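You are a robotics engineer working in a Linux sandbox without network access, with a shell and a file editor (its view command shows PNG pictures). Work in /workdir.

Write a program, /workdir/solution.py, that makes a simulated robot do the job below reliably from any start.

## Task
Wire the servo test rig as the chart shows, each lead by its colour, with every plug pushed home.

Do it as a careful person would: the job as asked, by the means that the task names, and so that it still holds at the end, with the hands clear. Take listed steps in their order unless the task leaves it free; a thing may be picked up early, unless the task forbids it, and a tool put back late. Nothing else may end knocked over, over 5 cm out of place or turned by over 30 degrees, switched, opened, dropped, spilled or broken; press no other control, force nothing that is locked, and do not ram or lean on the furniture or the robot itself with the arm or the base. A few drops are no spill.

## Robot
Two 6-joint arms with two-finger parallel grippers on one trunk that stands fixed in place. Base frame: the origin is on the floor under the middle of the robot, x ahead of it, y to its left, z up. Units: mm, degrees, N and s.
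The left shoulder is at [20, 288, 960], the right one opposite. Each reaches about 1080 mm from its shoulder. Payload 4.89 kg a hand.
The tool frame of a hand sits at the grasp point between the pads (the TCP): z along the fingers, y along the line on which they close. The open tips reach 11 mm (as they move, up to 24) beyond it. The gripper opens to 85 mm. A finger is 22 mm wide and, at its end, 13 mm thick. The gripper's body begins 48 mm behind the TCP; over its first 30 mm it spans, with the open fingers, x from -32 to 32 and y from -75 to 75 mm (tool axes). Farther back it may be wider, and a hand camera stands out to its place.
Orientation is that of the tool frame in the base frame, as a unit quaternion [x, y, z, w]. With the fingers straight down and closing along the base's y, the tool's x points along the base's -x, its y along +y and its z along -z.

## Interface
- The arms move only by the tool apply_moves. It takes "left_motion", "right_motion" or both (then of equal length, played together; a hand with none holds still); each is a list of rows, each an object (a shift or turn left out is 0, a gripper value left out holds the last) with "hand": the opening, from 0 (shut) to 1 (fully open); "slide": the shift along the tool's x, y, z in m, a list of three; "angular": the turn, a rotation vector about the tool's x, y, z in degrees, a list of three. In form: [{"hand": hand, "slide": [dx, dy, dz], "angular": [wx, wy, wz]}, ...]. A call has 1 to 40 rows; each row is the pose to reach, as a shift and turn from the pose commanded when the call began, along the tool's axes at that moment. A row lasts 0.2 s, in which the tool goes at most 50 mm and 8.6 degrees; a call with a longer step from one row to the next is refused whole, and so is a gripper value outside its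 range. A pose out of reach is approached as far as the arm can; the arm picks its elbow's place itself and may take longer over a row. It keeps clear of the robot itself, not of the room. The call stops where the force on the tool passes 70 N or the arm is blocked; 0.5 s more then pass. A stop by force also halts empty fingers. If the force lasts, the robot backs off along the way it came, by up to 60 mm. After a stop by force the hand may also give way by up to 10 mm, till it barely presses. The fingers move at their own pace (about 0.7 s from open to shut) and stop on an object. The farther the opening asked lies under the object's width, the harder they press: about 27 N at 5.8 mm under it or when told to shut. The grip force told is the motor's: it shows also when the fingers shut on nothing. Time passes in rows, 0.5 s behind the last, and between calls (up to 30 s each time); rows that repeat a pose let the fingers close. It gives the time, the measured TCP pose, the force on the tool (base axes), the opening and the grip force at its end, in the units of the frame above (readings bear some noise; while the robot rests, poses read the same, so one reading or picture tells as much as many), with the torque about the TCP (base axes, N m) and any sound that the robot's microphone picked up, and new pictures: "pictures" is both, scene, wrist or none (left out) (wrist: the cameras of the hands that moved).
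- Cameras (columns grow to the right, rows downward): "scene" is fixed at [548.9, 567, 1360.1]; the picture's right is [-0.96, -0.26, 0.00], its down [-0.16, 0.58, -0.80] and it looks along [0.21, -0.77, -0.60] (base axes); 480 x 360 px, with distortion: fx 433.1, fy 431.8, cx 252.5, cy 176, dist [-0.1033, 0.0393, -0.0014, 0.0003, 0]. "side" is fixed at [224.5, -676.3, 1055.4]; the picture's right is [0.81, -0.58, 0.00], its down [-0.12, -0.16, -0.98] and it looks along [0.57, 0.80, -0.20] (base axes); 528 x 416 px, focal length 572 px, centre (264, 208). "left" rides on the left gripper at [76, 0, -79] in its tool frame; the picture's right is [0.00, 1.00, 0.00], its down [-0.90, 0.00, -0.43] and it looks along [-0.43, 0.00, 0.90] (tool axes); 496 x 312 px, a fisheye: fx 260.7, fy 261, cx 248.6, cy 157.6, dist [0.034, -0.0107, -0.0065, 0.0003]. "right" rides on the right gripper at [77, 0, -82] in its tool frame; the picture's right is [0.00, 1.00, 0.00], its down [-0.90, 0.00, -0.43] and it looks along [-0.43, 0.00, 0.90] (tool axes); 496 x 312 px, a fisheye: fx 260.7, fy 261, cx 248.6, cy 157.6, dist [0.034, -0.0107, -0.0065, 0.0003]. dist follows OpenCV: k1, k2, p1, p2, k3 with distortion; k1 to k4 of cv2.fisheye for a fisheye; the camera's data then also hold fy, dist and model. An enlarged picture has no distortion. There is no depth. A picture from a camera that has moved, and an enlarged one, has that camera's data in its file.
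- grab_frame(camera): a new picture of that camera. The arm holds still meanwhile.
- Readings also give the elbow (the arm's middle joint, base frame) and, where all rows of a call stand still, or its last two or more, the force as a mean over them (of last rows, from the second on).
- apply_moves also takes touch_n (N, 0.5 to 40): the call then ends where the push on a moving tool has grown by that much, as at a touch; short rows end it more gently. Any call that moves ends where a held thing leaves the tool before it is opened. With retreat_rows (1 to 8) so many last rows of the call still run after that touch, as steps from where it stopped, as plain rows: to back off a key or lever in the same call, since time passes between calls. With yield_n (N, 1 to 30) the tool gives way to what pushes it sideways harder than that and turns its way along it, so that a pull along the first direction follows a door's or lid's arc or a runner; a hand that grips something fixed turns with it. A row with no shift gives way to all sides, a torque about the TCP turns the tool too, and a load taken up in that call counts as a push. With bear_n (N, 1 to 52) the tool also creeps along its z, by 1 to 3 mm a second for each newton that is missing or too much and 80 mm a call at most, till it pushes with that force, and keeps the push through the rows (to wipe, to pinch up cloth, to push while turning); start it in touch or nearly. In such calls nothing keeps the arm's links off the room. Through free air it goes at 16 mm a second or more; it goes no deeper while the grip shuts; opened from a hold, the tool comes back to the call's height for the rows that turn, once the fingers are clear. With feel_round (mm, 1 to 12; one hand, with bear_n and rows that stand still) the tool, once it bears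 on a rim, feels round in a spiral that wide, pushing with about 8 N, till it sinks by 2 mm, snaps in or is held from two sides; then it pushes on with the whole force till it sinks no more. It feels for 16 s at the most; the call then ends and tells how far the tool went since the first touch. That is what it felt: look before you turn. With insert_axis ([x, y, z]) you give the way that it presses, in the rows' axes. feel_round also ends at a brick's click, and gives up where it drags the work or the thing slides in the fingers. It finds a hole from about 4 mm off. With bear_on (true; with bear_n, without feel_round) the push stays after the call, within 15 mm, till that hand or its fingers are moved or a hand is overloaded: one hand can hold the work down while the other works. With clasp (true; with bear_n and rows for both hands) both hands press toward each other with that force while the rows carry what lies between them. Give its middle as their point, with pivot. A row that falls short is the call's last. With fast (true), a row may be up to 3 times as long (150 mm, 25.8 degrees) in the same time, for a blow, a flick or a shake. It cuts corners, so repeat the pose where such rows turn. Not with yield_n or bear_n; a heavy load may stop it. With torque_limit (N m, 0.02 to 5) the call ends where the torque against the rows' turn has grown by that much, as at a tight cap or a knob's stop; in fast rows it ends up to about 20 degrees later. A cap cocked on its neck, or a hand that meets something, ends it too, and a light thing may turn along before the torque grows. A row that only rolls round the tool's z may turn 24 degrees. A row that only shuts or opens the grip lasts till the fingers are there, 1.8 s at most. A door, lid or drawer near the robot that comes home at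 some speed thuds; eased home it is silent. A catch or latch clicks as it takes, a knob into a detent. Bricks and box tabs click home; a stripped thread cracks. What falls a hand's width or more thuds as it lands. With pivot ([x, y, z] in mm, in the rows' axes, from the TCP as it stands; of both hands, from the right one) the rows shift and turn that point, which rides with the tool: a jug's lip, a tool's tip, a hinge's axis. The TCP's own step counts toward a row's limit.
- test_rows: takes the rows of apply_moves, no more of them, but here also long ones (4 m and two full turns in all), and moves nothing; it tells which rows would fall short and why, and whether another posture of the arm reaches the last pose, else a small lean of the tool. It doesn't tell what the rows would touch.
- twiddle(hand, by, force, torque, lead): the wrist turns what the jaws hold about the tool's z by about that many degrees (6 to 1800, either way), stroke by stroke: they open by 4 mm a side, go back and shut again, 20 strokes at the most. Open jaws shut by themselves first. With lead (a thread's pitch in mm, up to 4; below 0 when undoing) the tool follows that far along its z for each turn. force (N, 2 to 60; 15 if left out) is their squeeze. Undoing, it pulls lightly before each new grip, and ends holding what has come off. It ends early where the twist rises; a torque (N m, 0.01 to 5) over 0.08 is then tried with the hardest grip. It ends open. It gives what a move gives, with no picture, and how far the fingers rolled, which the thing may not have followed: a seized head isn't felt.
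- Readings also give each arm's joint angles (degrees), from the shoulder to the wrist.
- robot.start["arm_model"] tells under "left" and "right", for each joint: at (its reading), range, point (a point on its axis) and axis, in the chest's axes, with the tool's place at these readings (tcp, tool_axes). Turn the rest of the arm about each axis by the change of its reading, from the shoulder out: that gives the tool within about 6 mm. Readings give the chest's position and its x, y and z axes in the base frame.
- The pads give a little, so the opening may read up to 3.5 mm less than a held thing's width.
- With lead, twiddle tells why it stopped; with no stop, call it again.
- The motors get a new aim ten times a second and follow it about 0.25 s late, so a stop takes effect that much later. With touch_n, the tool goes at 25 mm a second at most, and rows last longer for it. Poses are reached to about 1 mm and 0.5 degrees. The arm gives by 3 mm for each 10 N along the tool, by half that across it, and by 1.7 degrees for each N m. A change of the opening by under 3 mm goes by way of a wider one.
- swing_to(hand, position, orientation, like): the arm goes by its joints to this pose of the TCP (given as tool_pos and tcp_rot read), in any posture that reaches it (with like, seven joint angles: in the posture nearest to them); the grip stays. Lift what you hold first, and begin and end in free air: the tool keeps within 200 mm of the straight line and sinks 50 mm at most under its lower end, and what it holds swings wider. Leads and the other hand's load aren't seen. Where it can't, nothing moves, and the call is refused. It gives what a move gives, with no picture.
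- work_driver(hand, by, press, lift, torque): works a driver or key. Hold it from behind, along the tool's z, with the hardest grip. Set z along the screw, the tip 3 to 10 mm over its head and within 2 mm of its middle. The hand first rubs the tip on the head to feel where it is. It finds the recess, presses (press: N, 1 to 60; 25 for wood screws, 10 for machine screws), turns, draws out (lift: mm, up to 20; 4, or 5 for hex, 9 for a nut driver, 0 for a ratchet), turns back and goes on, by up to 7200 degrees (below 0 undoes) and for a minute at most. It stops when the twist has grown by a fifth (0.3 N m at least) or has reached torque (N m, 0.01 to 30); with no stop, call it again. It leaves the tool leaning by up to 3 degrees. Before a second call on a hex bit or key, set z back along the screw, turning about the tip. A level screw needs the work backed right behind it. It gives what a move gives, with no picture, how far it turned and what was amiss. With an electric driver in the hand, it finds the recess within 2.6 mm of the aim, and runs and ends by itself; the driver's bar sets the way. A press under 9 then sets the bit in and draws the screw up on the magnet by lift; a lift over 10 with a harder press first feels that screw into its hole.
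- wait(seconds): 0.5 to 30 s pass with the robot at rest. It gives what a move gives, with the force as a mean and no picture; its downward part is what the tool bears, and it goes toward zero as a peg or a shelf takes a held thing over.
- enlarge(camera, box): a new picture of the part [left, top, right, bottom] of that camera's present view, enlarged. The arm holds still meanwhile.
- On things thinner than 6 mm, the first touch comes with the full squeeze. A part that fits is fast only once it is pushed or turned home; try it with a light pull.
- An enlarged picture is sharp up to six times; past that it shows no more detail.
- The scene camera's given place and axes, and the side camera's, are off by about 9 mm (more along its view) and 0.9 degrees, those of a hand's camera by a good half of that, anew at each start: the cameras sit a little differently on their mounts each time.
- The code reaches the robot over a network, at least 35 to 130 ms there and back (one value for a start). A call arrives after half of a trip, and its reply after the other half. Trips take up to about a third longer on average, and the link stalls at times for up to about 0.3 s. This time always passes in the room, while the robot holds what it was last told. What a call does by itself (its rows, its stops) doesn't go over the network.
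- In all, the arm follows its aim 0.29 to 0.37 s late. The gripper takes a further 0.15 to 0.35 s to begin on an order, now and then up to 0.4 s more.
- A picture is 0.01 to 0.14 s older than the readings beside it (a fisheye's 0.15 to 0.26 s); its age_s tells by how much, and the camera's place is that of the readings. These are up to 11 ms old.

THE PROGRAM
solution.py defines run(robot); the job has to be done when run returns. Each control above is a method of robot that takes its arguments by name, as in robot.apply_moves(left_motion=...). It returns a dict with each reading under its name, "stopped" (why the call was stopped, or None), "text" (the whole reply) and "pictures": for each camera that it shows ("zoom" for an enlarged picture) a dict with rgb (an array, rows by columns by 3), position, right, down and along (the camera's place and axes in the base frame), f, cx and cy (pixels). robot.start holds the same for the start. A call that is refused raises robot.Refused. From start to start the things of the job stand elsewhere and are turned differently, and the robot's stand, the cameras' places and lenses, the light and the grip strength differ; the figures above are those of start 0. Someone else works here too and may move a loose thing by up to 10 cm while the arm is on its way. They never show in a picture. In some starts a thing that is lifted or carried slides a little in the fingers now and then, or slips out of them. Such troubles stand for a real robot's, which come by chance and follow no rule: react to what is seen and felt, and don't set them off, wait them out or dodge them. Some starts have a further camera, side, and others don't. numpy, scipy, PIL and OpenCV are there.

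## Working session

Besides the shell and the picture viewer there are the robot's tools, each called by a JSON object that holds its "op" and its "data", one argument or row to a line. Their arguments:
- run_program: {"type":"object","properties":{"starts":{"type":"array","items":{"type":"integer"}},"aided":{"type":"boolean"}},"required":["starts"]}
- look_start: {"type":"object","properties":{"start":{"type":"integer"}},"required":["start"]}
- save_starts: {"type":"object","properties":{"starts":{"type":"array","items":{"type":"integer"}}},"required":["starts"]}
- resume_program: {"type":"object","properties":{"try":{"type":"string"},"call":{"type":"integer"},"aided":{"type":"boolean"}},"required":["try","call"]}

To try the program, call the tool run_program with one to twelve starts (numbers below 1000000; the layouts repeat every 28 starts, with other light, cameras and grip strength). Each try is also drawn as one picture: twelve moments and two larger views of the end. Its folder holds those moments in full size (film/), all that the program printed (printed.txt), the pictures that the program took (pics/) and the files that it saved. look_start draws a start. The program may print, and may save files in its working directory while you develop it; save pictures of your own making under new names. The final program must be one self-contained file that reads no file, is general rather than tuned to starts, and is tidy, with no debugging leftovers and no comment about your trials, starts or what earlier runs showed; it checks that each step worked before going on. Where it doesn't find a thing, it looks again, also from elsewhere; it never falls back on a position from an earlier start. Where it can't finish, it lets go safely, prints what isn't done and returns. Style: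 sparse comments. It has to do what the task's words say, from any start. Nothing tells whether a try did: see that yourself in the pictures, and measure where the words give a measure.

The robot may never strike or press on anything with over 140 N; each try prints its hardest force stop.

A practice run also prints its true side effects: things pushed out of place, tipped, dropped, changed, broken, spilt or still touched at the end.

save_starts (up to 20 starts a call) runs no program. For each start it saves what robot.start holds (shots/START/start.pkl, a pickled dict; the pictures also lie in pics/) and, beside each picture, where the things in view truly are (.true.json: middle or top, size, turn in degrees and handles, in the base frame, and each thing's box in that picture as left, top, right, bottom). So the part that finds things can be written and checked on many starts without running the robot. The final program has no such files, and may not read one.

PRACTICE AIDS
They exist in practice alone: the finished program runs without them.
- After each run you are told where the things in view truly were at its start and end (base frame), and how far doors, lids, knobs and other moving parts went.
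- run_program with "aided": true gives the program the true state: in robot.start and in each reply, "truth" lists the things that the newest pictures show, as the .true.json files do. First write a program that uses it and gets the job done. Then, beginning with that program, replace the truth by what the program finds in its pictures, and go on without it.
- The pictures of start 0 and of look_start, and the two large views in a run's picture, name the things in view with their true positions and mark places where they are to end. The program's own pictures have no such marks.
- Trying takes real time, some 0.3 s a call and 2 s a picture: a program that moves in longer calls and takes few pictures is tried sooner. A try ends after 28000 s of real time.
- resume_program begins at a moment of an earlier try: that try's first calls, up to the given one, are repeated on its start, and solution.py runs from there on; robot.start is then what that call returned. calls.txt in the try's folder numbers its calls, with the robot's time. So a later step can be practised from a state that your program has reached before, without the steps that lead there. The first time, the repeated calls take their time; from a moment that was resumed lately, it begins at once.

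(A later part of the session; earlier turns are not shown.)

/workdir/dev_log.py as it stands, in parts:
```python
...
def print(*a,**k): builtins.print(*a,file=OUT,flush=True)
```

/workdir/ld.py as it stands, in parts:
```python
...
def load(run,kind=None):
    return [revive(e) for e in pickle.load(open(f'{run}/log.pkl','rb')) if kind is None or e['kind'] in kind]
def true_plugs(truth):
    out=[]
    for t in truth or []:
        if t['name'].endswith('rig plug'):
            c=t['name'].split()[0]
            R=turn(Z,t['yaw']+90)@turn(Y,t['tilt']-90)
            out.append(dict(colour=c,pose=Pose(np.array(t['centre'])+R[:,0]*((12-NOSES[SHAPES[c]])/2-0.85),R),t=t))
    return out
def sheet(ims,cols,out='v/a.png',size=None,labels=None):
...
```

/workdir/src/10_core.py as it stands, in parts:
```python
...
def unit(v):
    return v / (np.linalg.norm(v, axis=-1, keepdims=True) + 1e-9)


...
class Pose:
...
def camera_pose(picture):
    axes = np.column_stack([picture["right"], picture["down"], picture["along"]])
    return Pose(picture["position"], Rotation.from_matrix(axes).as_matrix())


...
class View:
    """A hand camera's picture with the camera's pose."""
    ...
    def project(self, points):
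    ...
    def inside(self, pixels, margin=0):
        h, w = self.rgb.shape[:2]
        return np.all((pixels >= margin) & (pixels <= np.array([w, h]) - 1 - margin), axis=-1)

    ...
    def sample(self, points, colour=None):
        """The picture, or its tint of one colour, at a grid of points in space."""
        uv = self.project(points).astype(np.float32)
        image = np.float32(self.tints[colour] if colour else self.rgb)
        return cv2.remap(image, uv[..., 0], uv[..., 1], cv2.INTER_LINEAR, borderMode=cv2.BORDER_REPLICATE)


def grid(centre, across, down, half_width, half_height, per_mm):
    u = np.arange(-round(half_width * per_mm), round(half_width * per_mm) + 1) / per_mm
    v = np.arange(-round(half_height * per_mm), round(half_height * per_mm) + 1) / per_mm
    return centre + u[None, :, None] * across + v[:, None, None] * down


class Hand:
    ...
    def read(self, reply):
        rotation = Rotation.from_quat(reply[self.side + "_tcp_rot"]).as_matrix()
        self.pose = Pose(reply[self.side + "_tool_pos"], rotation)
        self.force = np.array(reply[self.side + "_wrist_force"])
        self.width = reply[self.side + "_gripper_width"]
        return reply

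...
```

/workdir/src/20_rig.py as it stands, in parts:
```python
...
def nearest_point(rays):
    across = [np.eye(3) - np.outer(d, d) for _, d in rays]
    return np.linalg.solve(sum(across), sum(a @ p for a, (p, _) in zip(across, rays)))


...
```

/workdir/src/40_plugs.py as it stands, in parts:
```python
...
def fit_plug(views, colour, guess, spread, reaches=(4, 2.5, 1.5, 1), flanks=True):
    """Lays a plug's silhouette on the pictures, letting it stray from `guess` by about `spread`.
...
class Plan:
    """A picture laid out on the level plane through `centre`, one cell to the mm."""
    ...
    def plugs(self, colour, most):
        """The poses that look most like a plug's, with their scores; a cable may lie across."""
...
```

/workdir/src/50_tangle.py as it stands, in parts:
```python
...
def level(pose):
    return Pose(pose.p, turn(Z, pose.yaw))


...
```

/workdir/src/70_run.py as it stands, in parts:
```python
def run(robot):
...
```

```bash
cd /workdir && cat > h1.py <<'E'
exec(open('ld.py').read())
import json,os
H=[];P=[];M=[]
for d in sorted(glob.glob('shots/*'),key=lambda s:int(s[6:])):
    st=pickle.load(open(d+'/start.pkl','rb'))
    fan=[t for c in ('scene','right','left','side') if os.path.exists(f'{d}/pics/000_{c}.true.json') for t in json.load(open(f'{d}/pics/000_{c}.true.json'))['things'] if 'fan' in t['name']]
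    if not fan: print(d,'nofan'); continue
    fy=fan[0]['centre'][1]
    for c in ('left','right'):
        pic=st['pictures'][c]; v=View(pic,camera_pose(pic))
        def stat(pts):
            ins=v.inside(v.project(pts),3); s=v.sample(pts)[ins]
            s=s[(s.max(1)-s.min(1))>0.25*s.max(1)]
            if len(s)<60: return None
            hsv=cv2.cvtColor(np.uint8(s[None]),cv2.COLOR_RGB2HSV)[0]
            return [int(d[6:]),*np.median(s,0),*np.median(hsv,0),*np.percentile(hsv[:,0],[15,85])]
        for L,pts in ((H,grid(np.array([895,fy+410,795.]),X,Y,20,65,.5)),(P,grid(np.array([780,fy-200,750.]),X,Y,50,60,.5)),(M,grid(np.array([660,fy-150,742.]),X,Y,20,100,.5))):
            r=stat(pts)
            if r: L.append(r)
for n,L in (('hub',H),('pcb',P),('mat',M)):
    L=np.array(L); print(n,len(L)); print(np.percentile(L[:,1:],[0,3,10,50,90,97,100],axis=0))
print(np.array(H)[np.argsort(np.array(H)[:,4])][[0,1,2,3,-4,-3,-2,-1]])
E
python3 h1.py
```

```text
shots/2 nofan
shots/25 nofan
shots/100 nofan
hub 129
[[  6.5  11.1  12.1  91.   71.   12.    0.   91. ]
 [ 19.8  26.5  30.7  91.   79.7  30.4  90.   92. ]
 [ 33.6  46.1  54.7  92.  107.6  54.4  92.   93. ]
 [ 75.2 150.2 160.8  94.  135.  160.   94.   95. ]
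 [ 90.4 179.2 197.2  97.  146.  197.   96.  107. ]
 [ 96.5 190.4 207.  105.2 150.  207.   96.2 110. ]
 [103.1 201.1 217.7 108.  157.  217.  105.  147.7]]
pcb 67
[[ 28.1  73.7  48.1  71.  132.   74.   56.   72. ]
 [ 30.8  79.7  54.4  71.  133.   80.   58.   73. ]
 [ 34.7  89.2  60.3  73.  137.   89.6  61.6  74. ]
 [ 47.2 113.8  77.5  75.  146.  114.   68.   77. ]
 [ 57.4 136.9  97.5  77.  155.  136.8  72.   83.4]
 [ 61.5 149.3 104.9  78.  159.  149.   73.   85.2]
 [ 69.  157.1 110.5  79.  165.  157.   74.   96. ]]
mat 67
[[ 77.9 115.9 149.5  93.   73.  149.   91.   98. ]
 [ 82.  118.1 157.2  97.   74.  156.9  95.  101. ]
 [ 90.4 130.1 174.9 100.   90.6 174.   98.6 103. ]
 [118.1 175.  229.6 104.  116.  229.  104.  105. ]
 [158.  221.3 254.8 106.  126.4 254.  105.  106. ]
 [180.7 236.6 254.8 106.  136.  254.  106.  106. ]
 [181.7 248.3 254.9 106.  142.  254.  106.  107. ]]
[[  7.   60.8 123.6 126.2  91.  133.  126.   91.   92. ]
 [ 15.   87.7 158.9 160.8  91.  112.  160.   90.   92. ]
 [105.   78.6 149.4 151.   91.  122.  150.   90.   91.8]
 [ 19.   77.3 146.4 149.8  91.  124.  149.   91.   92. ]
 [127.   22.6  27.   32.3 106.   80.   32.  105.  108. ]
 [ 17.   38.8  46.2  55.9 107.   82.   55.  103.  108. ]
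 [  4.   29.2  34.6  41.1 107.   71.   41.   95.  110. ]
 [104.   30.   35.2  42.3 108.   71.   42.   97.  109. ]]
```

```bash
cd /workdir && sed -n 48,66p runs/014_start16/out.txt; python3 -c "
exec(open('ld.py').read())
L=load('runs/014_start16')
E=[e for e in L if 228<e['n']<300 and e['kind'] in ('examine','pick','slip','gap')][:9]
sheet([e['view'].rgb for e in E],3,size=(620,520),labels=[(e['kind'],e['n']) for e in E])
"
```

```text
     push_home [217 t=370] [-21.7 123.2  21.2] F[-15.8   3.1   5.3] w15.8  
   gap SUPPLY OUT 0.03 true[ 0.2  0.9 -0.2] yaw-0 tilt89
survey [226 t=386] w(-159,115|-9 s0.95) w(-118,57|-4 s0.86 cr)
  examine [233 t=394] left w(-159,115|-9 s0.89) -> JOYSTICK OUT true[ 0.6  0.7 -0.1] yaw+0 tilt90
     pick [241 t=409] [-169.4  118.2   -2.6] F[0.1 0.2 0.9] w16.1  
   pick held [-1.5 -0.  25.4] true[-0.2 -0.5  1.4] yaw+0 tilt90
   slip [ 1.9 -0.8  0. ] [0.1 3.5 0. ] fit 0.91 foreign 0.000 true[-0.4 -0.   2.2] yaw-0 tilt80
     push_home [248 t=425] [-25.2 192.1  24.1] F[-3.9 -0.9 -0.4] w16.1 stopped in row 11 (left hand): the force on the tool changed by as muc 
   [250] ['heard: snap']
     push_home [250 t=433] [-16.4 192.2  27.4] F[-3.4 -0.2  0.6] w16.1 stopped in row 3 (left hand): it sank and bears again, or is held from FEEL
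   gap JOYSTICK OUT 0.8 true[-1.2 -0.1  0.9] yaw-0 tilt87
survey [258 t=447] w(-118,51|-54 s0.84 cr)
  examine [265 t=457] left w(-119,51|-55 s0.86 cr) -> PAD true[-0.8  0.3  0. ] yaw+0 tilt88
     pick [274 t=472] [-123.1   58.3    0.5] F[ 0.2 -0.5  0. ] w16.3  
   pick held [-2.6 -0.  25.6] true[-0.6 -0.5 -0.1] yaw+0 tilt88
   slip [-0.4 -0.5 -0. ] [ 0.  -0.7  0. ] fit 1.00 foreign 0.000 true[-0.3 -0.6  0.6] yaw-0 tilt89
   [281] ['heard: snap']
     push_home [281 t=486] [-18.9  58.3  24.6] F[-9.5 -0.4 -0.1] w16.3  
   gap PAD 0.01 true[-0.4  0.9 -0.2] yaw-0 tilt89
```

View /workdir/v/a.png

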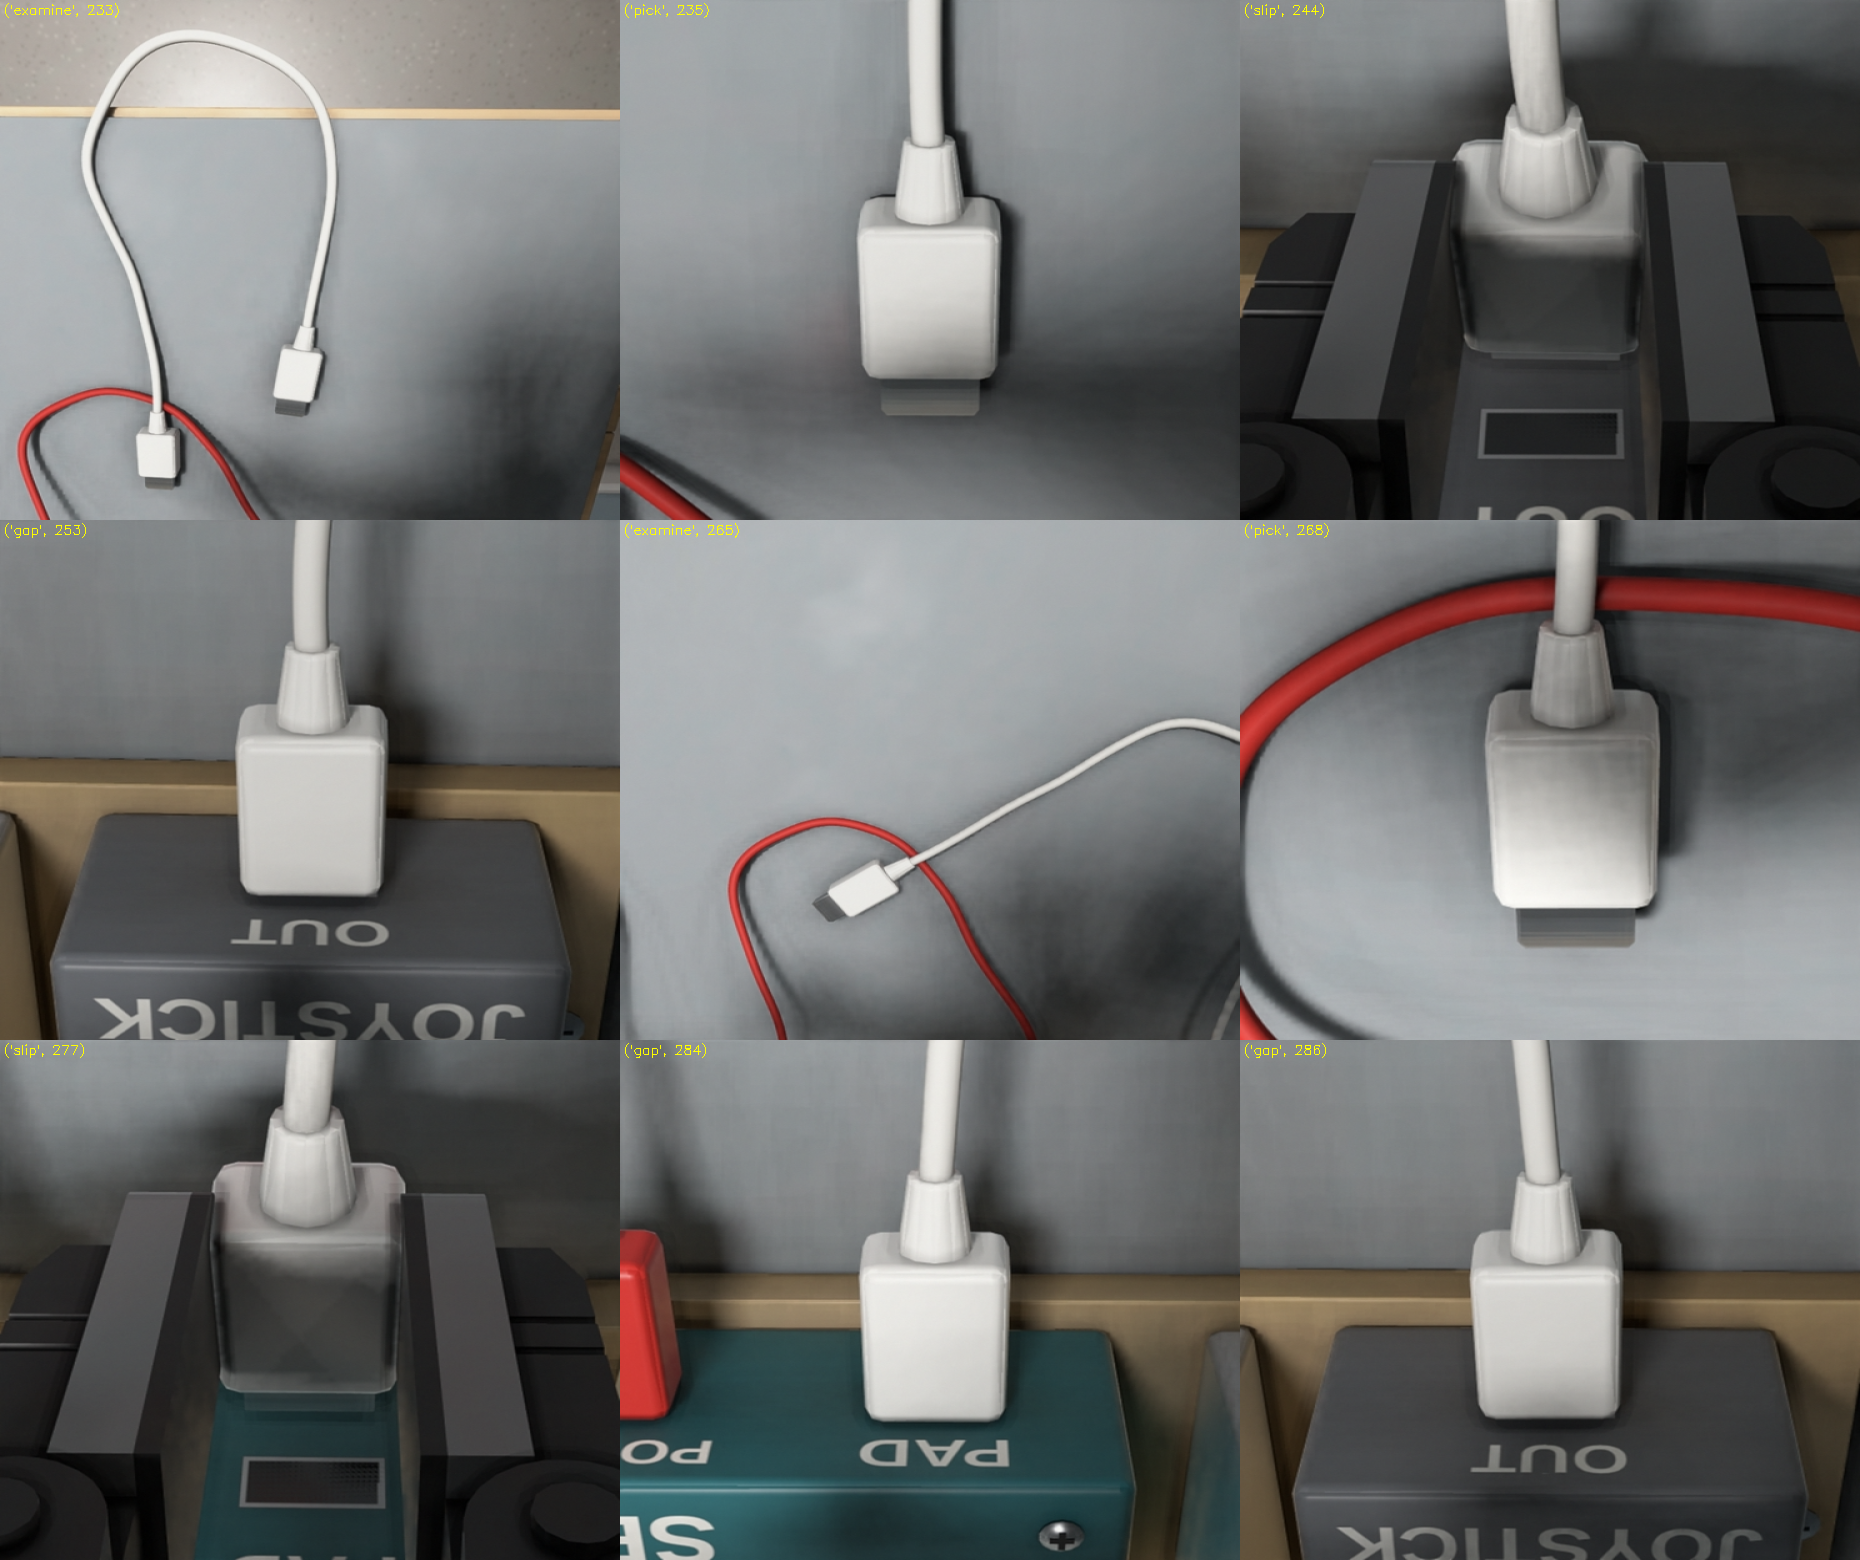

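```bash
cd /workdir && cat > e6.py <<'E'
exec(open('ld.py').read())
import sys
from multiprocessing import Pool
def job(run):
    L=load(run); out=[]; ex=None
    for e in L:
        if e['kind']=='examine' and 'colour' in e: ex=e
        if e['kind']=='pick':
            c=ex['colour']; view=e['view']; bench=e['rig'].p[2]-30
            plan=Plan(view,ex['pose'].p,45,45)
            near=[]
            for lk,pose in plan.plugs(c,2):
                pose,fit=fit_plug([view],c,pose,np.array([4,4,1,4,4,10.0]))
                if lk*fit>0.33 and np.linalg.norm(pose.p-ex['pose'].p)<10: near.append(pose)
            if not near: continue
            views=[ex['view'],view]
            cr=nearest_point([(v.pose.p,unit(s.p-v.pose.p)) for v,s in zip(views,(ex['pose'],near[0]))])
            pose,fit=fit_plug(views,c,Pose(cr,level(near[0]).R),np.array([3,3,3,8,8,5.0]),(2.5,1.5,1))
            fl,ffit=fit_plug(views,c,Pose(np.append(pose.p[:2],bench+6),level(pose).R),np.array([3,3,.01,.01,.01,3]),(2,1))
            q=min([q for q in true_plugs(e['truth']) if q['colour']==c],key=lambda q:np.linalg.norm(q['pose'].p-pose.p))
            out.append((run[5:],e['n'],c,pose.p[2]-bench,np.degrees(np.arcsin(pose.R[2,0])),np.degrees(np.arcsin(pose.R[2,1])),fit,ffit,q['t']['centre'][2]-742,q['t']['tilt']-90,q['t']['foot_top_z']))
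    return out
runs=[r for a in sys.argv[1:] for r in sorted(glob.glob(f'runs/{a}_*'))]
with Pool(8) as p: R=sum(p.map(job,runs),[])
for r in R:
    if abs(r[3]-6)>1.2 or abs(r[4])>3 or abs(r[5])>3 or r[8]!=6 or abs(r[9])>1 or r[7]<0.85: print('%s %d %s z%.1f pitch%.1f roll%.1f fit%.2f flat%.2f | true z%d pitch%d %s'%r)
A=np.array([r[3:8] for r in R]); print(len(R)); np.set_printoptions(precision=2); print(np.percentile(A,[0,5,50,95,100],axis=0))
E
nproc; OMP_NUM_THREADS=1 python3 e6.py 013 014; grep -h " gap " runs/01[34]_*/out.txt | awk '{for(i=1;i<=NF;i++) if($i ~ /^true/) print $(i-1)}' | sort -n | awk '{a[NR]=$1} END{print NR,a[1],a[int(NR*.05)],a[int(NR/2)],a[int(NR*.95)],a[NR-8],a[NR-4],a[NR-3],a[NR-2],a[NR-1],a[NR]}'
```

```text
2
013_start24 82 white z5.3 pitch3.0 roll-3.9 fit0.86 flat0.86 | true z6 pitch0 [742.0, 754.0]
013_start24 107 yellow z6.2 pitch0.5 roll-3.3 fit0.97 flat0.93 | true z6 pitch0 [742.0, 754.0]
013_start24 290 red z5.3 pitch0.6 roll-3.3 fit0.95 flat0.96 | true z6 pitch0 [742.0, 754.0]
013_start7 77 blue z5.7 pitch0.2 roll3.6 fit0.97 flat0.95 | true z6 pitch0 [742.0, 754.0]
013_start7 107 yellow z7.0 pitch-2.0 roll4.3 fit0.96 flat0.86 | true z6 pitch0 [742.0, 754.0]
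013_start7 164 red z7.6 pitch-4.7 roll-1.5 fit0.95 flat0.92 | true z6 pitch0 [742.0, 754.0]
013_start7 193 red z6.3 pitch-3.1 roll0.2 fit0.98 flat0.98 | true z6 pitch0 [742.0, 754.0]
013_start7 297 white z5.5 pitch1.3 roll4.3 fit0.99 flat0.96 | true z6 pitch0 [742.0, 754.0]
014_start0 79 blue z6.1 pitch0.9 roll3.3 fit1.00 flat0.97 | true z6 pitch0 [742.0, 754.0]
014_start0 139 yellow z4.7 pitch0.3 roll0.8 fit0.98 flat0.97 | true z6 pitch0 [742.0, 754.0]
014_start0 165 red z6.3 pitch-4.6 roll0.3 fit0.94 flat0.95 | true z6 pitch0 [742.0, 754.0]
014_start0 252 white z5.7 pitch0.7 roll0.5 fit0.96 flat0.94 | true z6 pitch-2 [742.0, 755.0]
014_start10 50 blue z4.1 pitch4.9 roll-0.5 fit0.96 flat0.97 | true z6 pitch0 [742.0, 754.0]
014_start10 77 blue z6.1 pitch-1.3 roll-4.8 fit0.94 flat0.90 | true z6 pitch0 [742.0, 754.0]
014_start10 135 white z7.0 pitch-3.1 roll-0.7 fit0.99 flat0.99 | true z6 pitch0 [742.0, 754.0]
014_start10 162 white z6.2 pitch1.6 roll-5.0 fit0.85 flat0.87 | true z6 pitch0 [742.0, 754.0]
014_start10 245 red z4.7 pitch-1.5 roll-1.5 fit0.61 flat0.59 | true z6 pitch0 [742.0, 754.0]
014_start12 53 blue z7.0 pitch-4.3 roll2.8 fit0.96 flat0.98 | true z6 pitch0 [742.0, 754.0]
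014_start12 84 blue z6.1 pitch-2.5 roll3.7 fit0.99 flat0.98 | true z6 pitch0 [742.0, 754.0]
014_start13 79 yellow z4.9 pitch3.3 roll1.1 fit0.97 flat0.98 | true z6 pitch0 [742.0, 754.0]
014_start13 201 white z6.8 pitch1.9 roll-3.4 fit0.97 flat0.89 | true z6 pitch0 [742.0, 754.0]
014_start13 229 red z6.3 pitch-3.4 roll-3.3 fit0.99 flat0.88 | true z6 pitch-2 [742.0, 755.0]
014_start13 281 red z5.9 pitch-2.1 roll-3.0 fit0.99 flat0.95 | true z6 pitch0 [742.0, 754.0]
014_start15 48 yellow z4.7 pitch1.6 roll1.5 fit0.99 flat0.98 | true z6 pitch0 [742.0, 754.0]
014_start15 77 yellow z3.9 pitch-1.2 roll0.2 fit0.98 flat0.95 | true z6 pitch0 [742.0, 754.0]
014_start15 134 blue z5.8 pitch-3.0 roll3.2 fit0.97 flat0.96 | true z6 pitch0 [742.0, 754.0]
014_start15 162 red z6.1 pitch-3.2 roll0.4 fit0.96 flat0.96 | true z6 pitch0 [742.0, 754.0]
014_start15 219 white z16.3 pitch15.1 roll-8.8 fit0.66 flat0.87 | true z6 pitch0 [742.0, 754.0]
014_start15 242 white z6.3 pitch-1.8 roll-4.7 fit0.97 flat0.88 | true z6 pitch0 [742.0, 754.0]
014_start15 291 white z6.6 pitch-2.1 roll2.9 fit0.88 flat0.84 | true z6 pitch0 [742.0, 754.0]
014_start16 83 blue z5.1 pitch3.5 roll0.1 fit0.96 flat0.97 | true z6 pitch0 [742.0, 754.0]
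014_start16 235 white z4.5 pitch10.1 roll-1.5 fit0.95 flat0.97 | true z6 pitch0 [742.0, 754.0]
014_start16 268 white z6.2 pitch-1.9 roll3.7 fit0.96 flat0.94 | true z6 pitch-2 [742.0, 755.0]
014_start20 50 white z6.5 pitch-1.1 roll3.5 fit0.98 flat0.96 | true z6 pitch0 [742.0, 754.0]
014_start20 77 white z7.3 pitch0.2 roll-3.1 fit0.92 flat0.89 | true z6 pitch0 [742.0, 754.0]
014_start20 161 red z6.9 pitch-3.6 roll-2.6 fit0.99 flat0.90 | true z6 pitch0 [742.0, 754.0]
014_start20 218 yellow z4.6 pitch4.8 roll0.6 fit0.96 flat0.96 | true z6 pitch0 [742.0, 754.0]
014_start21 134 white z6.6 pitch-2.2 roll-3.2 fit0.91 flat0.90 | true z6 pitch0 [742.0, 754.0]
014_start8 107 blue z4.0 pitch7.7 roll0.0 fit0.96 flat0.95 | true z6 pitch0 [742.0, 754.0]
014_start8 132 blue z5.3 pitch3.1 roll0.2 fit0.93 flat0.84 | true z6 pitch0 [742.0, 754.0]
014_start8 211 red z5.9 pitch-3.1 roll1.0 fit0.98 flat0.98 | true z6 pitch0 [742.0, 754.0]
014_start9 54 white z4.8 pitch9.9 roll1.2 fit0.97 flat0.93 | true z6 pitch0 [742.0, 754.0]
014_start9 83 white z8.4 pitch-1.1 roll-2.8 fit0.98 flat0.78 | true z6 pitch0 [742.0, 754.0]
014_start9 171 yellow z4.8 pitch1.1 roll3.1 fit0.98 flat0.99 | true z6 pitch0 [742.0, 754.0]
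99
[[ 3.91 -4.7  -8.81  0.61  0.59]
 [ 4.67 -3.18 -3.46  0.91  0.86]
 [ 5.97 -0.65 -0.1   0.98  0.98]
 [ 7.01  4.84  3.52  1.    1.  ]
 [16.27 15.07  4.33  1.    1.  ]]
193 -0.71 -0.33 0.1 0.66 0.7 0.8 0.94 1.01 1.14 1.78
```

```bash
cd /workdir && grep " gap " runs/01[34]_*/out.txt | awk '{for(i=1;i<=NF;i++) if($i ~ /^true/ && $(i-1)>0.6) print}'; cat runs/014_start8/out.txt | sed -n 1,200p | cut -c1-190
```

```text
runs/013_start24/out.txt:   gap JOYSTICK OUT 0.63 true[ 0.4 -0.3 -0.1] yaw+0 tilt90
runs/014_start10/out.txt:   gap CH 2 0.7 true[-0.4 -0.  -0. ] yaw+0 tilt90
runs/014_start10/out.txt:   gap JOYSTICK OUT 0.7 true[-0.3 -0.  -0. ] yaw+0 tilt89
runs/014_start10/out.txt:   gap SUPPLY OUT 0.7 true[-0.5 -0.  -0. ] yaw+0 tilt90
runs/014_start10/out.txt:   gap PAD 1.78 true[-1.8  0.9 -0. ] yaw-4 tilt88
runs/014_start12/out.txt:   gap ELBOW OUT 0.71 true[-0.9  0.1 -0.1] yaw+0 tilt92
runs/014_start12/out.txt:   gap ELBOW OUT 0.66 true[-0.9  0.1 -0.1] yaw+0 tilt91
runs/014_start15/out.txt:   gap WRIST IN 0.61 true[-0.3  1.  -0.3] yaw+0 tilt90
runs/014_start16/out.txt:   gap JOYSTICK OUT 0.8 true[-1.2 -0.1  0.9] yaw-0 tilt87
runs/014_start16/out.txt:   gap JOYSTICK OUT 1.14 true[-1.2 -0.   0.9] yaw+1 tilt88
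runs/014_start20/out.txt:   gap JOYSTICK OUT 1.01 true[ 1.   0.3 -0.1] yaw+0 tilt90
runs/014_start8/out.txt:   gap ELBOW OUT 0.77 true[-1.2  0.4  0.8] yaw+0 tilt88
runs/014_start8/out.txt:   gap ELBOW OUT 0.94 true[-1.2  0.4  0.8] yaw+0 tilt88
runs/014_start9/out.txt:   gap CH 2 0.62 true[0.  0.3 0. ] yaw+0 tilt90
RIG [862.5 119.6 772.2] -0.07 [-3.   1.   4.3 -0.3 -0.4 -0.3] [-0.5 -4.3 -6.7  0.4  0.4 -0.1] {0: 'white', 2: 'white', 1: 'red', 3: 'red', 5: 'yellow', 6: 'yellow', 7: 'blue', 8: 'blue'} [37
survey [42 t=80] b(-132,-220|-19 s0.91) w(-111,185|10 s0.89) w(-99,118|6 s0.88 cr) r(-31,76|-17 s0.83) y(-29,-114|24 s0.80) r(-47,9|-15 s0.79) y(-57,-52|24 s0.77) b(-109,-156|-19 s0.62 HEM c
  examine [47 t=86] right y(-29,-114|24 s0.90) -> ELBOW IN true[1.3 0.6 0.1] yaw-0 tilt90
     pick [55 t=100] [ -38.8 -117.    -2.7] F[0.  0.1 0.9] w16.0  
   pick held [-4.7 -0.  22.8] true[ 1.5 -0.6 -0.2] yaw-0 tilt90
   slip [ 0.1 -0.3  0. ] [-0.   1.9  0. ] fit 1.00 foreign 0.000 true[ 1.1 -0.2 -0.5] yaw+1 tilt90
   [61] ['heard: snap']
     push_home [61 t=111] [ -21.1 -110.9   21.8] F[-13.   -2.8   0.7] w16.0  
   gap ELBOW IN -0.02 true[ 0.8  0.4 -0.2] yaw+0 tilt90
survey [69 t=127] b(-132,-220|-19 s0.92) w(-111,185|11 s0.92) w(-100,118|6 s0.90 cr) y(-59,-50|11 s0.83) r(-31,76|-17 s0.80) r(-47,9|-14 s0.79) b(-109,-156|-19 s0.71 HEM cr)
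  examine [75 t=138] right y(-58,-50|9 s0.90) -> CH 2 true[0.8 0.4 0.2] yaw+0 tilt90
     pick [83 t=152] [-68.  -52.3  -2.1] F[-1.1 -0.3  0.4] w16.0  
   pick held [-4.9  0.  23.5] true[ 0.8  0.8 -0.2] yaw+0 tilt90
   slip [-0.1  0.2 -0. ] [ 0.   0.9 -0. ] fit 1.00 foreign 0.000 true[ 0.1 -0.4 -0.1] yaw-0 tilt90
   [90] ['heard: snap']
     push_home [90 t=164] [-21.  -58.2  22.3] F[-9.9  0.2  2.6] w16.0  
   gap CH 2 0.07 true[ 0.7  0.4 -0.2] yaw+0 tilt89
survey [99 t=181] w(-111,185|10 s0.92) w(-100,118|6 s0.90 cr) b(-110,-156|-19 s0.89 cr) b(-132,-220|-19 s0.87) r(-31,76|-17 s0.84) r(-47,9|-14 s0.80)
  examine [105 t=191] right b(-109,-156|-19 s0.96 cr) -> ELBOW OUT true[0.8 0.4 0.2] yaw-0 tilt90
     pick [111 t=202] [-118.6 -151.1    0.8] F[-0.1  0.1  0.2] w15.8  
   pick held [-1.6 -0.  29. ] true[-0.  -1.2  1.8] yaw+0 tilt90
   slip [1.4 0.1 0. ] [ 0.   6.4 -0. ] fit 1.00 foreign 0.000 true[0.3 0.  1.8] yaw+0 tilt83
   [116] ['heard: snap']
     push_home [116 t=214] [ -19.8 -148.5   28.1] F[-13.8  -2.3   1.7] w15.8  
   gap ELBOW OUT 0.77 true[-1.2  0.4  0.8] yaw+0 tilt88
survey [124 t=230] w(-111,185|10 s0.91) b(-121,-232|-51 s0.91) w(-99,118|6 s0.88 cr) r(-31,76|-17 s0.81) r(-47,9|-14 s0.79)
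  examine [130 t=240] right b(-121,-231|-51 s0.96) -> WRIST IN true[-0.   0.6  0.4] yaw-1 tilt90
     pick [138 t=254] [-126.7 -225.6   -3.2] F[-0.2  0.  -0.1] w16.2  
   pick held [-3.8  0.  22.1] true[-0.2  0.5 -0.2] yaw-0 tilt90
   slip [-0.   0.2 -0. ] [-0.   1.1  0. ] fit 1.00 foreign 0.000 true[-0.  -0.5  0.1] yaw-1 tilt91
   [145] ['heard: snap']
     push_home [145 t=268] [ -19.6 -201.2   20.9] F[-8.   1.9  2.3] w16.2  
   gap WRIST IN -0.16 true[ 0.9 -0.6 -0.2] yaw+0 tilt90
survey [154 t=285] w(-111,184|11 s0.90) w(-99,117|6 s0.89 cr) r(-31,76|-17 s0.84) r(-47,9|-14 s0.77)
  examine [159 t=290] left w(-100,118|6 s0.89 HEM cr) -> PAD true[ 0.5  0.2 -0.3] yaw+0 tilt88
   plan_tow pinch [-227.3   95.6  -23.8] -18 end [-210.8  126.4  -23.8] -3
     tow [164 t=302] [-227.8   94.5   -4.4] F[0.2 0.5 0.3] w2.3  
   tow True
survey [174 t=322] w(-115,185|-3 s0.98) w(-82,121|-4 s0.88 cr) r(-31,76|-17 s0.84) r(-47,9|-14 s0.74)
  examine [180 t=331] left r(-31,76|-17 s0.92) -> SUPPLY OUT true[-0.3 -0.6 -0.1] yaw+0 tilt90
     pick [188 t=344] [-39.5  78.4  -2.5] F[ 0.9  0.2 -0.3] w16.0  
   pick held [-3.   0.  22.7] true[-0.3  0.1 -0.2] yaw+0 tilt90
   slip [-0.2 -0.   0. ] [-0.   1.4  0. ] fit 1.00 foreign 0.000 true[ 0.6  0.1 -0.7] yaw-1 tilt90
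   [195] ['heard: snap']
     push_home [195 t=357] [-19.2 123.1  21.8] F[-12.5   1.2   2. ] w16.0  
   gap SUPPLY OUT 0.21 true[ 0.   0.4 -0.2] yaw+0 tilt89
survey [203 t=373] w(-115,185|-3 s0.94) r(-46,10|-19 s0.81) w(-82,120|-5 s0.77 HEM cr nose)
  examine [209 t=382] left r(-46,10|-18 s0.96) -> POWER true[-0.7 -0.3 -0.1] yaw-0 tilt90
     pick [217 t=396] [-55.2  12.8  -2.6] F[-0.4  0.4  0. ] w16.0  
   pick held [-3.6  0.  22.7] true[-0.2  0.2 -0.2] yaw-0 tilt90
   slip [0.2 0.3 0. ] [ 0.  -0.5 -0. ] fit 1.00 foreign 0.000 true[ 0.  -0.1  0.2] yaw-1 tilt90
   [222] ['heard: snap']
     push_home [222 t=406] [-19.7  20.   21.5] F[-12.5   2.5   3.6] w16.0  
   gap POWER 0.14 true[ 0.1  0.4 -0.2] yaw+0 tilt90
survey [231 t=421] w(-115,185|-4 s0.98) w(-82,120|-5 s0.66 HEM cr nose)
  examine [237 t=430] left w(-115,185|-4 s0.93) -> JOYSTICK OUT true[-0.1  0.1 -0.1] yaw-0 tilt90
     pick [245 t=443] [-124.   186.    -2.1] F[ 1.  -0.2 -0.3] w16.1  
   pick held [-3.4  0.  23.2] true[-0.1  0.  -0.2] yaw-0 tilt90
   slip [-0.  -0.1  0. ] [-0.  -0.7 -0. ] fit 1.00 foreign 0.000 true[ 0.4  0.5 -0.4] yaw+0 tilt89
   [252] ['heard: snap']
     push_home [252 t=457] [-19.5 191.8  22.3] F[-12.2   0.7   1.3] w16.1  
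   gap JOYSTICK OUT 0.32 true[ 0.4 -0.6 -0.2] yaw+0 tilt90
survey [260 t=472] w(-68,110|-18 s0.83 HEM cr)
  examine [266 t=481] left w(-69,110|-19 s0.79 HEM cr) -> PAD true[0.3 0.2 0.1] yaw-0 tilt90
   plan_tow pinch [-137.9  137.3  -24.2] -29 end [-216.5  181.2  -24.2] -27
     tow [271 t=494] [-137.9  137.5   -6.1] F[0.1 1.4 2.6] w2.8  
   tow True
survey [282 t=519] w(-147,139|-41 s0.85)
  examine [288 t=526] left w(-147,139|-42 s0.86) -> PAD true[0.1 0.  0.4] yaw+0 tilt90
   plan_tow pinch [-166.3  157.5  -24.5] -42 end [-184.8  165.   -24.5] -32
     tow [293 t=541] [-166.2  157.4   -5.7] F[0.8 0.2 1.1] w6.9  
   tow True
survey [303 t=560] w(-161,141|-52 s0.92)
  examine [309 t=568] left w(-161,141|-52 s0.87) -> PAD true[-0.2  0.3  0.2] yaw-0 tilt90
     pick [316 t=581] [-166.6  148.7   -2.2] F[0.5 0.4 0.6] w16.0  
   pick held [-3.9 -0.  23.2] true[ 0.1  0.3 -0.2] yaw+0 tilt90
   slip [ 0.   0.2 -0. ] [-0. -2. -0.] fit 1.00 foreign 0.000 true[-0.3  0.3 -0.1] yaw-1 tilt90
   [321] ['heard: snap']
     push_home [321 t=596] [-19.9  58.   22. ] F[-11.   -0.7  -1.4] w16.0  
   gap PAD 0.15 true[ 0.6  0.4 -0.2] yaw+0 tilt90
   gap JOYSTICK OUT 0.25 true[ 0.4 -0.6 -0.2] yaw+0 tilt90
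   gap SUPPLY OUT -0.21 true[ 0.   0.4 -0.2] yaw+0 tilt90
   gap PAD 0.32 true[ 0.6  0.4 -0.2] yaw+0 tilt90
   gap POWER -0.13 true[ 0.1  0.4 -0.2] yaw+0 tilt90
   gap CH 2 0.26 true[ 0.7  0.4 -0.2] yaw+0 tilt90
   gap ELBOW IN 0.26 true[ 0.8  0.4 -0.2] yaw+0 tilt90
   gap ELBOW OUT 0.94 true[-1.2  0.4  0.8] yaw+0 tilt88
   gap WRIST IN 0.01 true[ 0.9 -0.6 -0.2] yaw+0 tilt90
END [343 t=634] [0, 1, 2, 3, 5, 6, 7, 8]
```

```bash
cd /workdir && sed -n 34,200p runs/014_start10/out.txt | cut -c1-190
```

```text
survey [154 t=276] w(-117,181|51 s0.93) y(-26,-49|-29 s0.78 cr) r(-44,-5|2 s0.75 HEM cr) r(-34,63|-6 s0.62 HEM cr nose)
  examine [160 t=285] left w(-118,180|52 s0.85) -> JOYSTICK OUT true[-0.3 -0.3  0.4] yaw-0 tilt90
     pick [168 t=299] [-124.6  172.8   -1.7] F[-0.1 -0.5 -1. ] w15.9  
   pick held [-4.9 -0.  23.9] true[-0.4 -0.3 -0.2] yaw+0 tilt90
   slip [-1.   0.1 -0. ] [ 0.   0.7 -0. ] fit 1.00 foreign 0.000 true[-0.8  0.1  0. ] yaw+0 tilt88
   [175] ['heard: snap']
     push_home [175 t=312] [-20.8 191.7  22.9] F[-9.8  0.5  4.2] w15.9  
   gap JOYSTICK OUT 0.27 true[-0.3 -0.  -0. ] yaw+0 tilt89
survey [183 t=327] y(-28,-53|-19 s0.73 cr) r(-44,-6|2 s0.71) r(-33,64|-4 s0.62 cr nose)
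  examine [188 t=331] right y(-29,-52|-19 s0.92 nose) -> CH 2 true[ 0.3 -0.1 -0.1] yaw+0 tilt90
     pick [196 t=344] [-37.8 -49.1  -2. ] F[0.1 0.4 0.6] w16.1  
   pick held [-4.2 -0.  23.3] true[ 0.5 -0.5 -0. ] yaw+0 tilt90
   slip [ 0.3  0.6 -0. ] [-0.1  1.5  0. ] fit 0.98 foreign 0.000 true[0.6 0.4 0.1] yaw-1 tilt90
   [203] ['heard: snap']
     push_home [203 t=356] [-20.9 -57.7  21.8] F[-10.6  -3.5  -1.5] w16.1  
   gap CH 2 0.7 true[-0.4 -0.  -0. ] yaw+0 tilt90
survey [211 t=370] r(-44,-6|-4 s0.73) r(-33,64|-3 s0.61 HEM cr nose)
  examine [216 t=374] left r(-45,-5|0 s0.93) -> POWER true[-0.3 -0.2 -0.5] yaw-0 tilt90
     pick [222 t=384] [-53.6  -6.5  -1.2] F[ 0.   0.3 -0.4] w16.1  
   pick held [-3.5  0.  24. ] true[-0.4  0.6 -0. ] yaw-0 tilt90
   slip [-0.4  0.4 -0. ] [-0.  1. -0.] fit 1.00 foreign 0.000 true[-0.7  0.   0.4] yaw+0 tilt90
   [228] ['heard: snap']
     push_home [228 t=395] [-19.6  19.9  22.6] F[-8.1  1.6  2.4] w16.1  
   gap POWER -0.26 true[-0.2 -0.  -0. ] yaw+0 tilt89
survey [236 t=409] r(-33,64|-6 s0.65 HEM cr nose)
  examine [243 t=418] left r(-34,63|-7 s0.53 HEM cr nose) -> SUPPLY OUT true[-0.5 -0.2 -0. ] yaw-0 tilt90
   tow False
     pick [251 t=430] [-43.8  63.7   1.3] F[-0.7 -1.7  0.8] w16.0  
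   pick held [-3.6  0.  26.6] true[ 0.3  0.6 -0. ] yaw-0 tilt90
   slip [-0.1  0.4 -0. ] [-0.1  1.4  0. ] fit 1.00 foreign 0.000 true[-0.2  0.1  0.2] yaw+0 tilt90
   [256] ['heard: snap']
     push_home [256 t=441] [-20.5 122.7  25.6] F[-13.4   0.6   0.2] w16.0  
   gap SUPPLY OUT 0.31 true[-0.5 -0.  -0. ] yaw+0 tilt90
   gap JOYSTICK OUT 0.7 true[-0.3 -0.  -0. ] yaw+0 tilt89
   gap SUPPLY OUT 0.7 true[-0.5 -0.  -0. ] yaw+0 tilt90
   gap PAD 1.78 true[-1.8  0.9 -0. ] yaw-4 tilt88
     check [271 t=462] [-22.6  57.4  21.9] F[-4.5  2.5  0.8] w15.8  
     check [272 t=464] [-20.4  57.3  22.5] F[-13.3   2.4   1.9] w15.9  
   gap PAD 0.42 true[-0.8 -1.  -0. ] yaw+0 tilt90
   gap POWER -0.0 true[-0.2 -0.  -0. ] yaw+0 tilt90
   gap CH 2 0.58 true[-0.4 -0.  -0. ] yaw+0 tilt90
   gap ELBOW IN 0.27 true[-0.2 -0.  -0. ] yaw+0 tilt90
   gap ELBOW OUT -0.05 true[-0.1 -0.  -0. ] yaw+0 tilt90
   gap WRIST IN -0.32 true[ 0.1 -0.  -0. ] yaw+0 tilt90
END [287 t=490] [0, 1, 2, 3, 5, 6, 7, 8]
```

View /workdir/runs/014_start10/film.png

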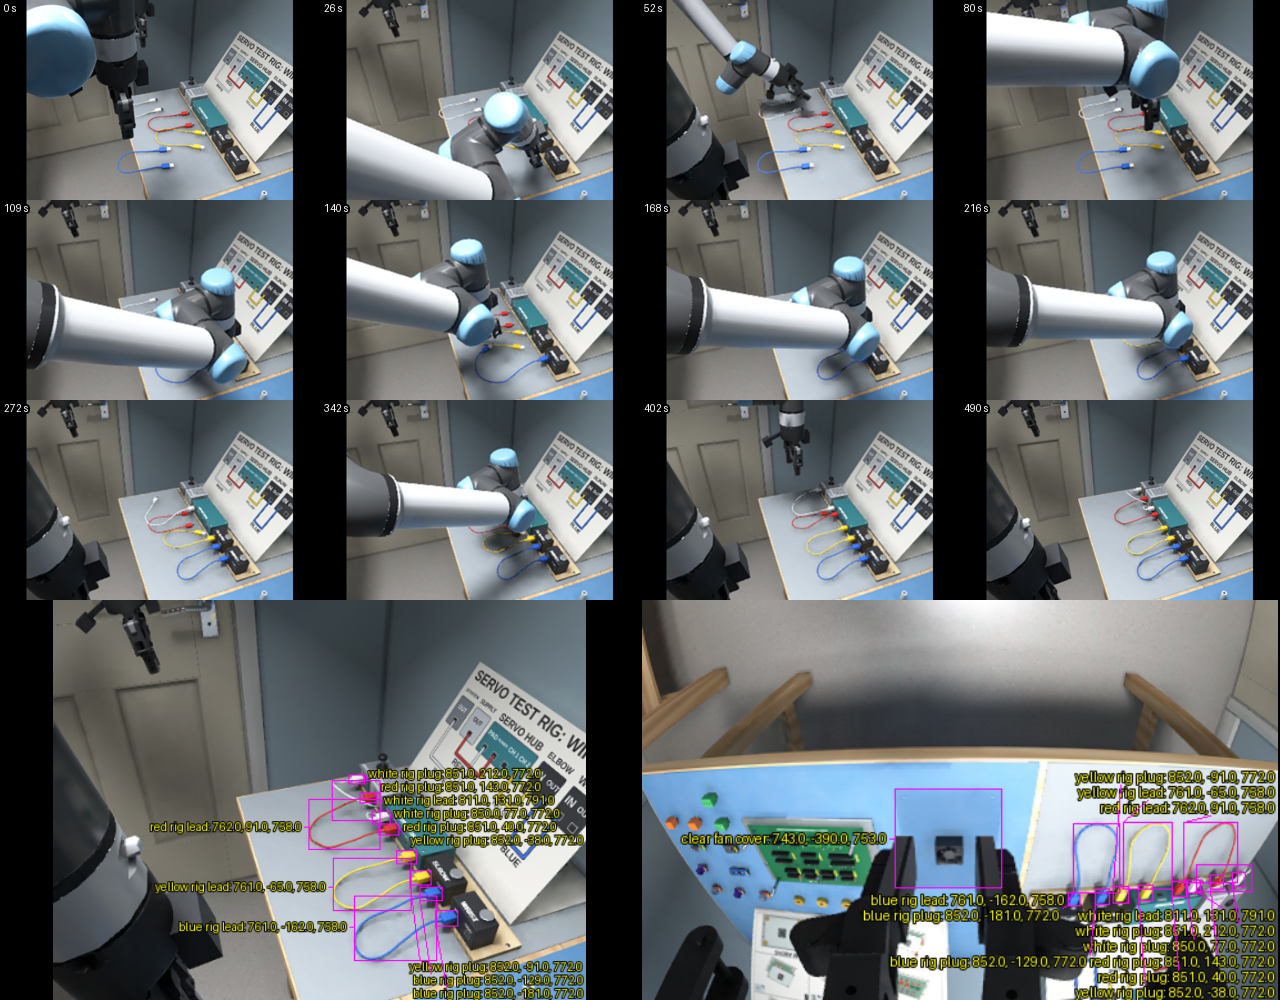

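```bash
cd /workdir && python3 -c "
exec(open('ld.py').read())
L=load('runs/014_start10')
E=[e for e in L if e['kind'] in ('survey',) and e['side']=='left'][-5:]+[e for e in L if 238<e['n']<280 and e['kind'] in ('examine','pick','slip','gap')][:7]
sheet([e['view'].rgb for e in E],4,size=(480,420),labels=[(e['kind'],e['n']) for e in E])
"
```

```text
(no output)
```

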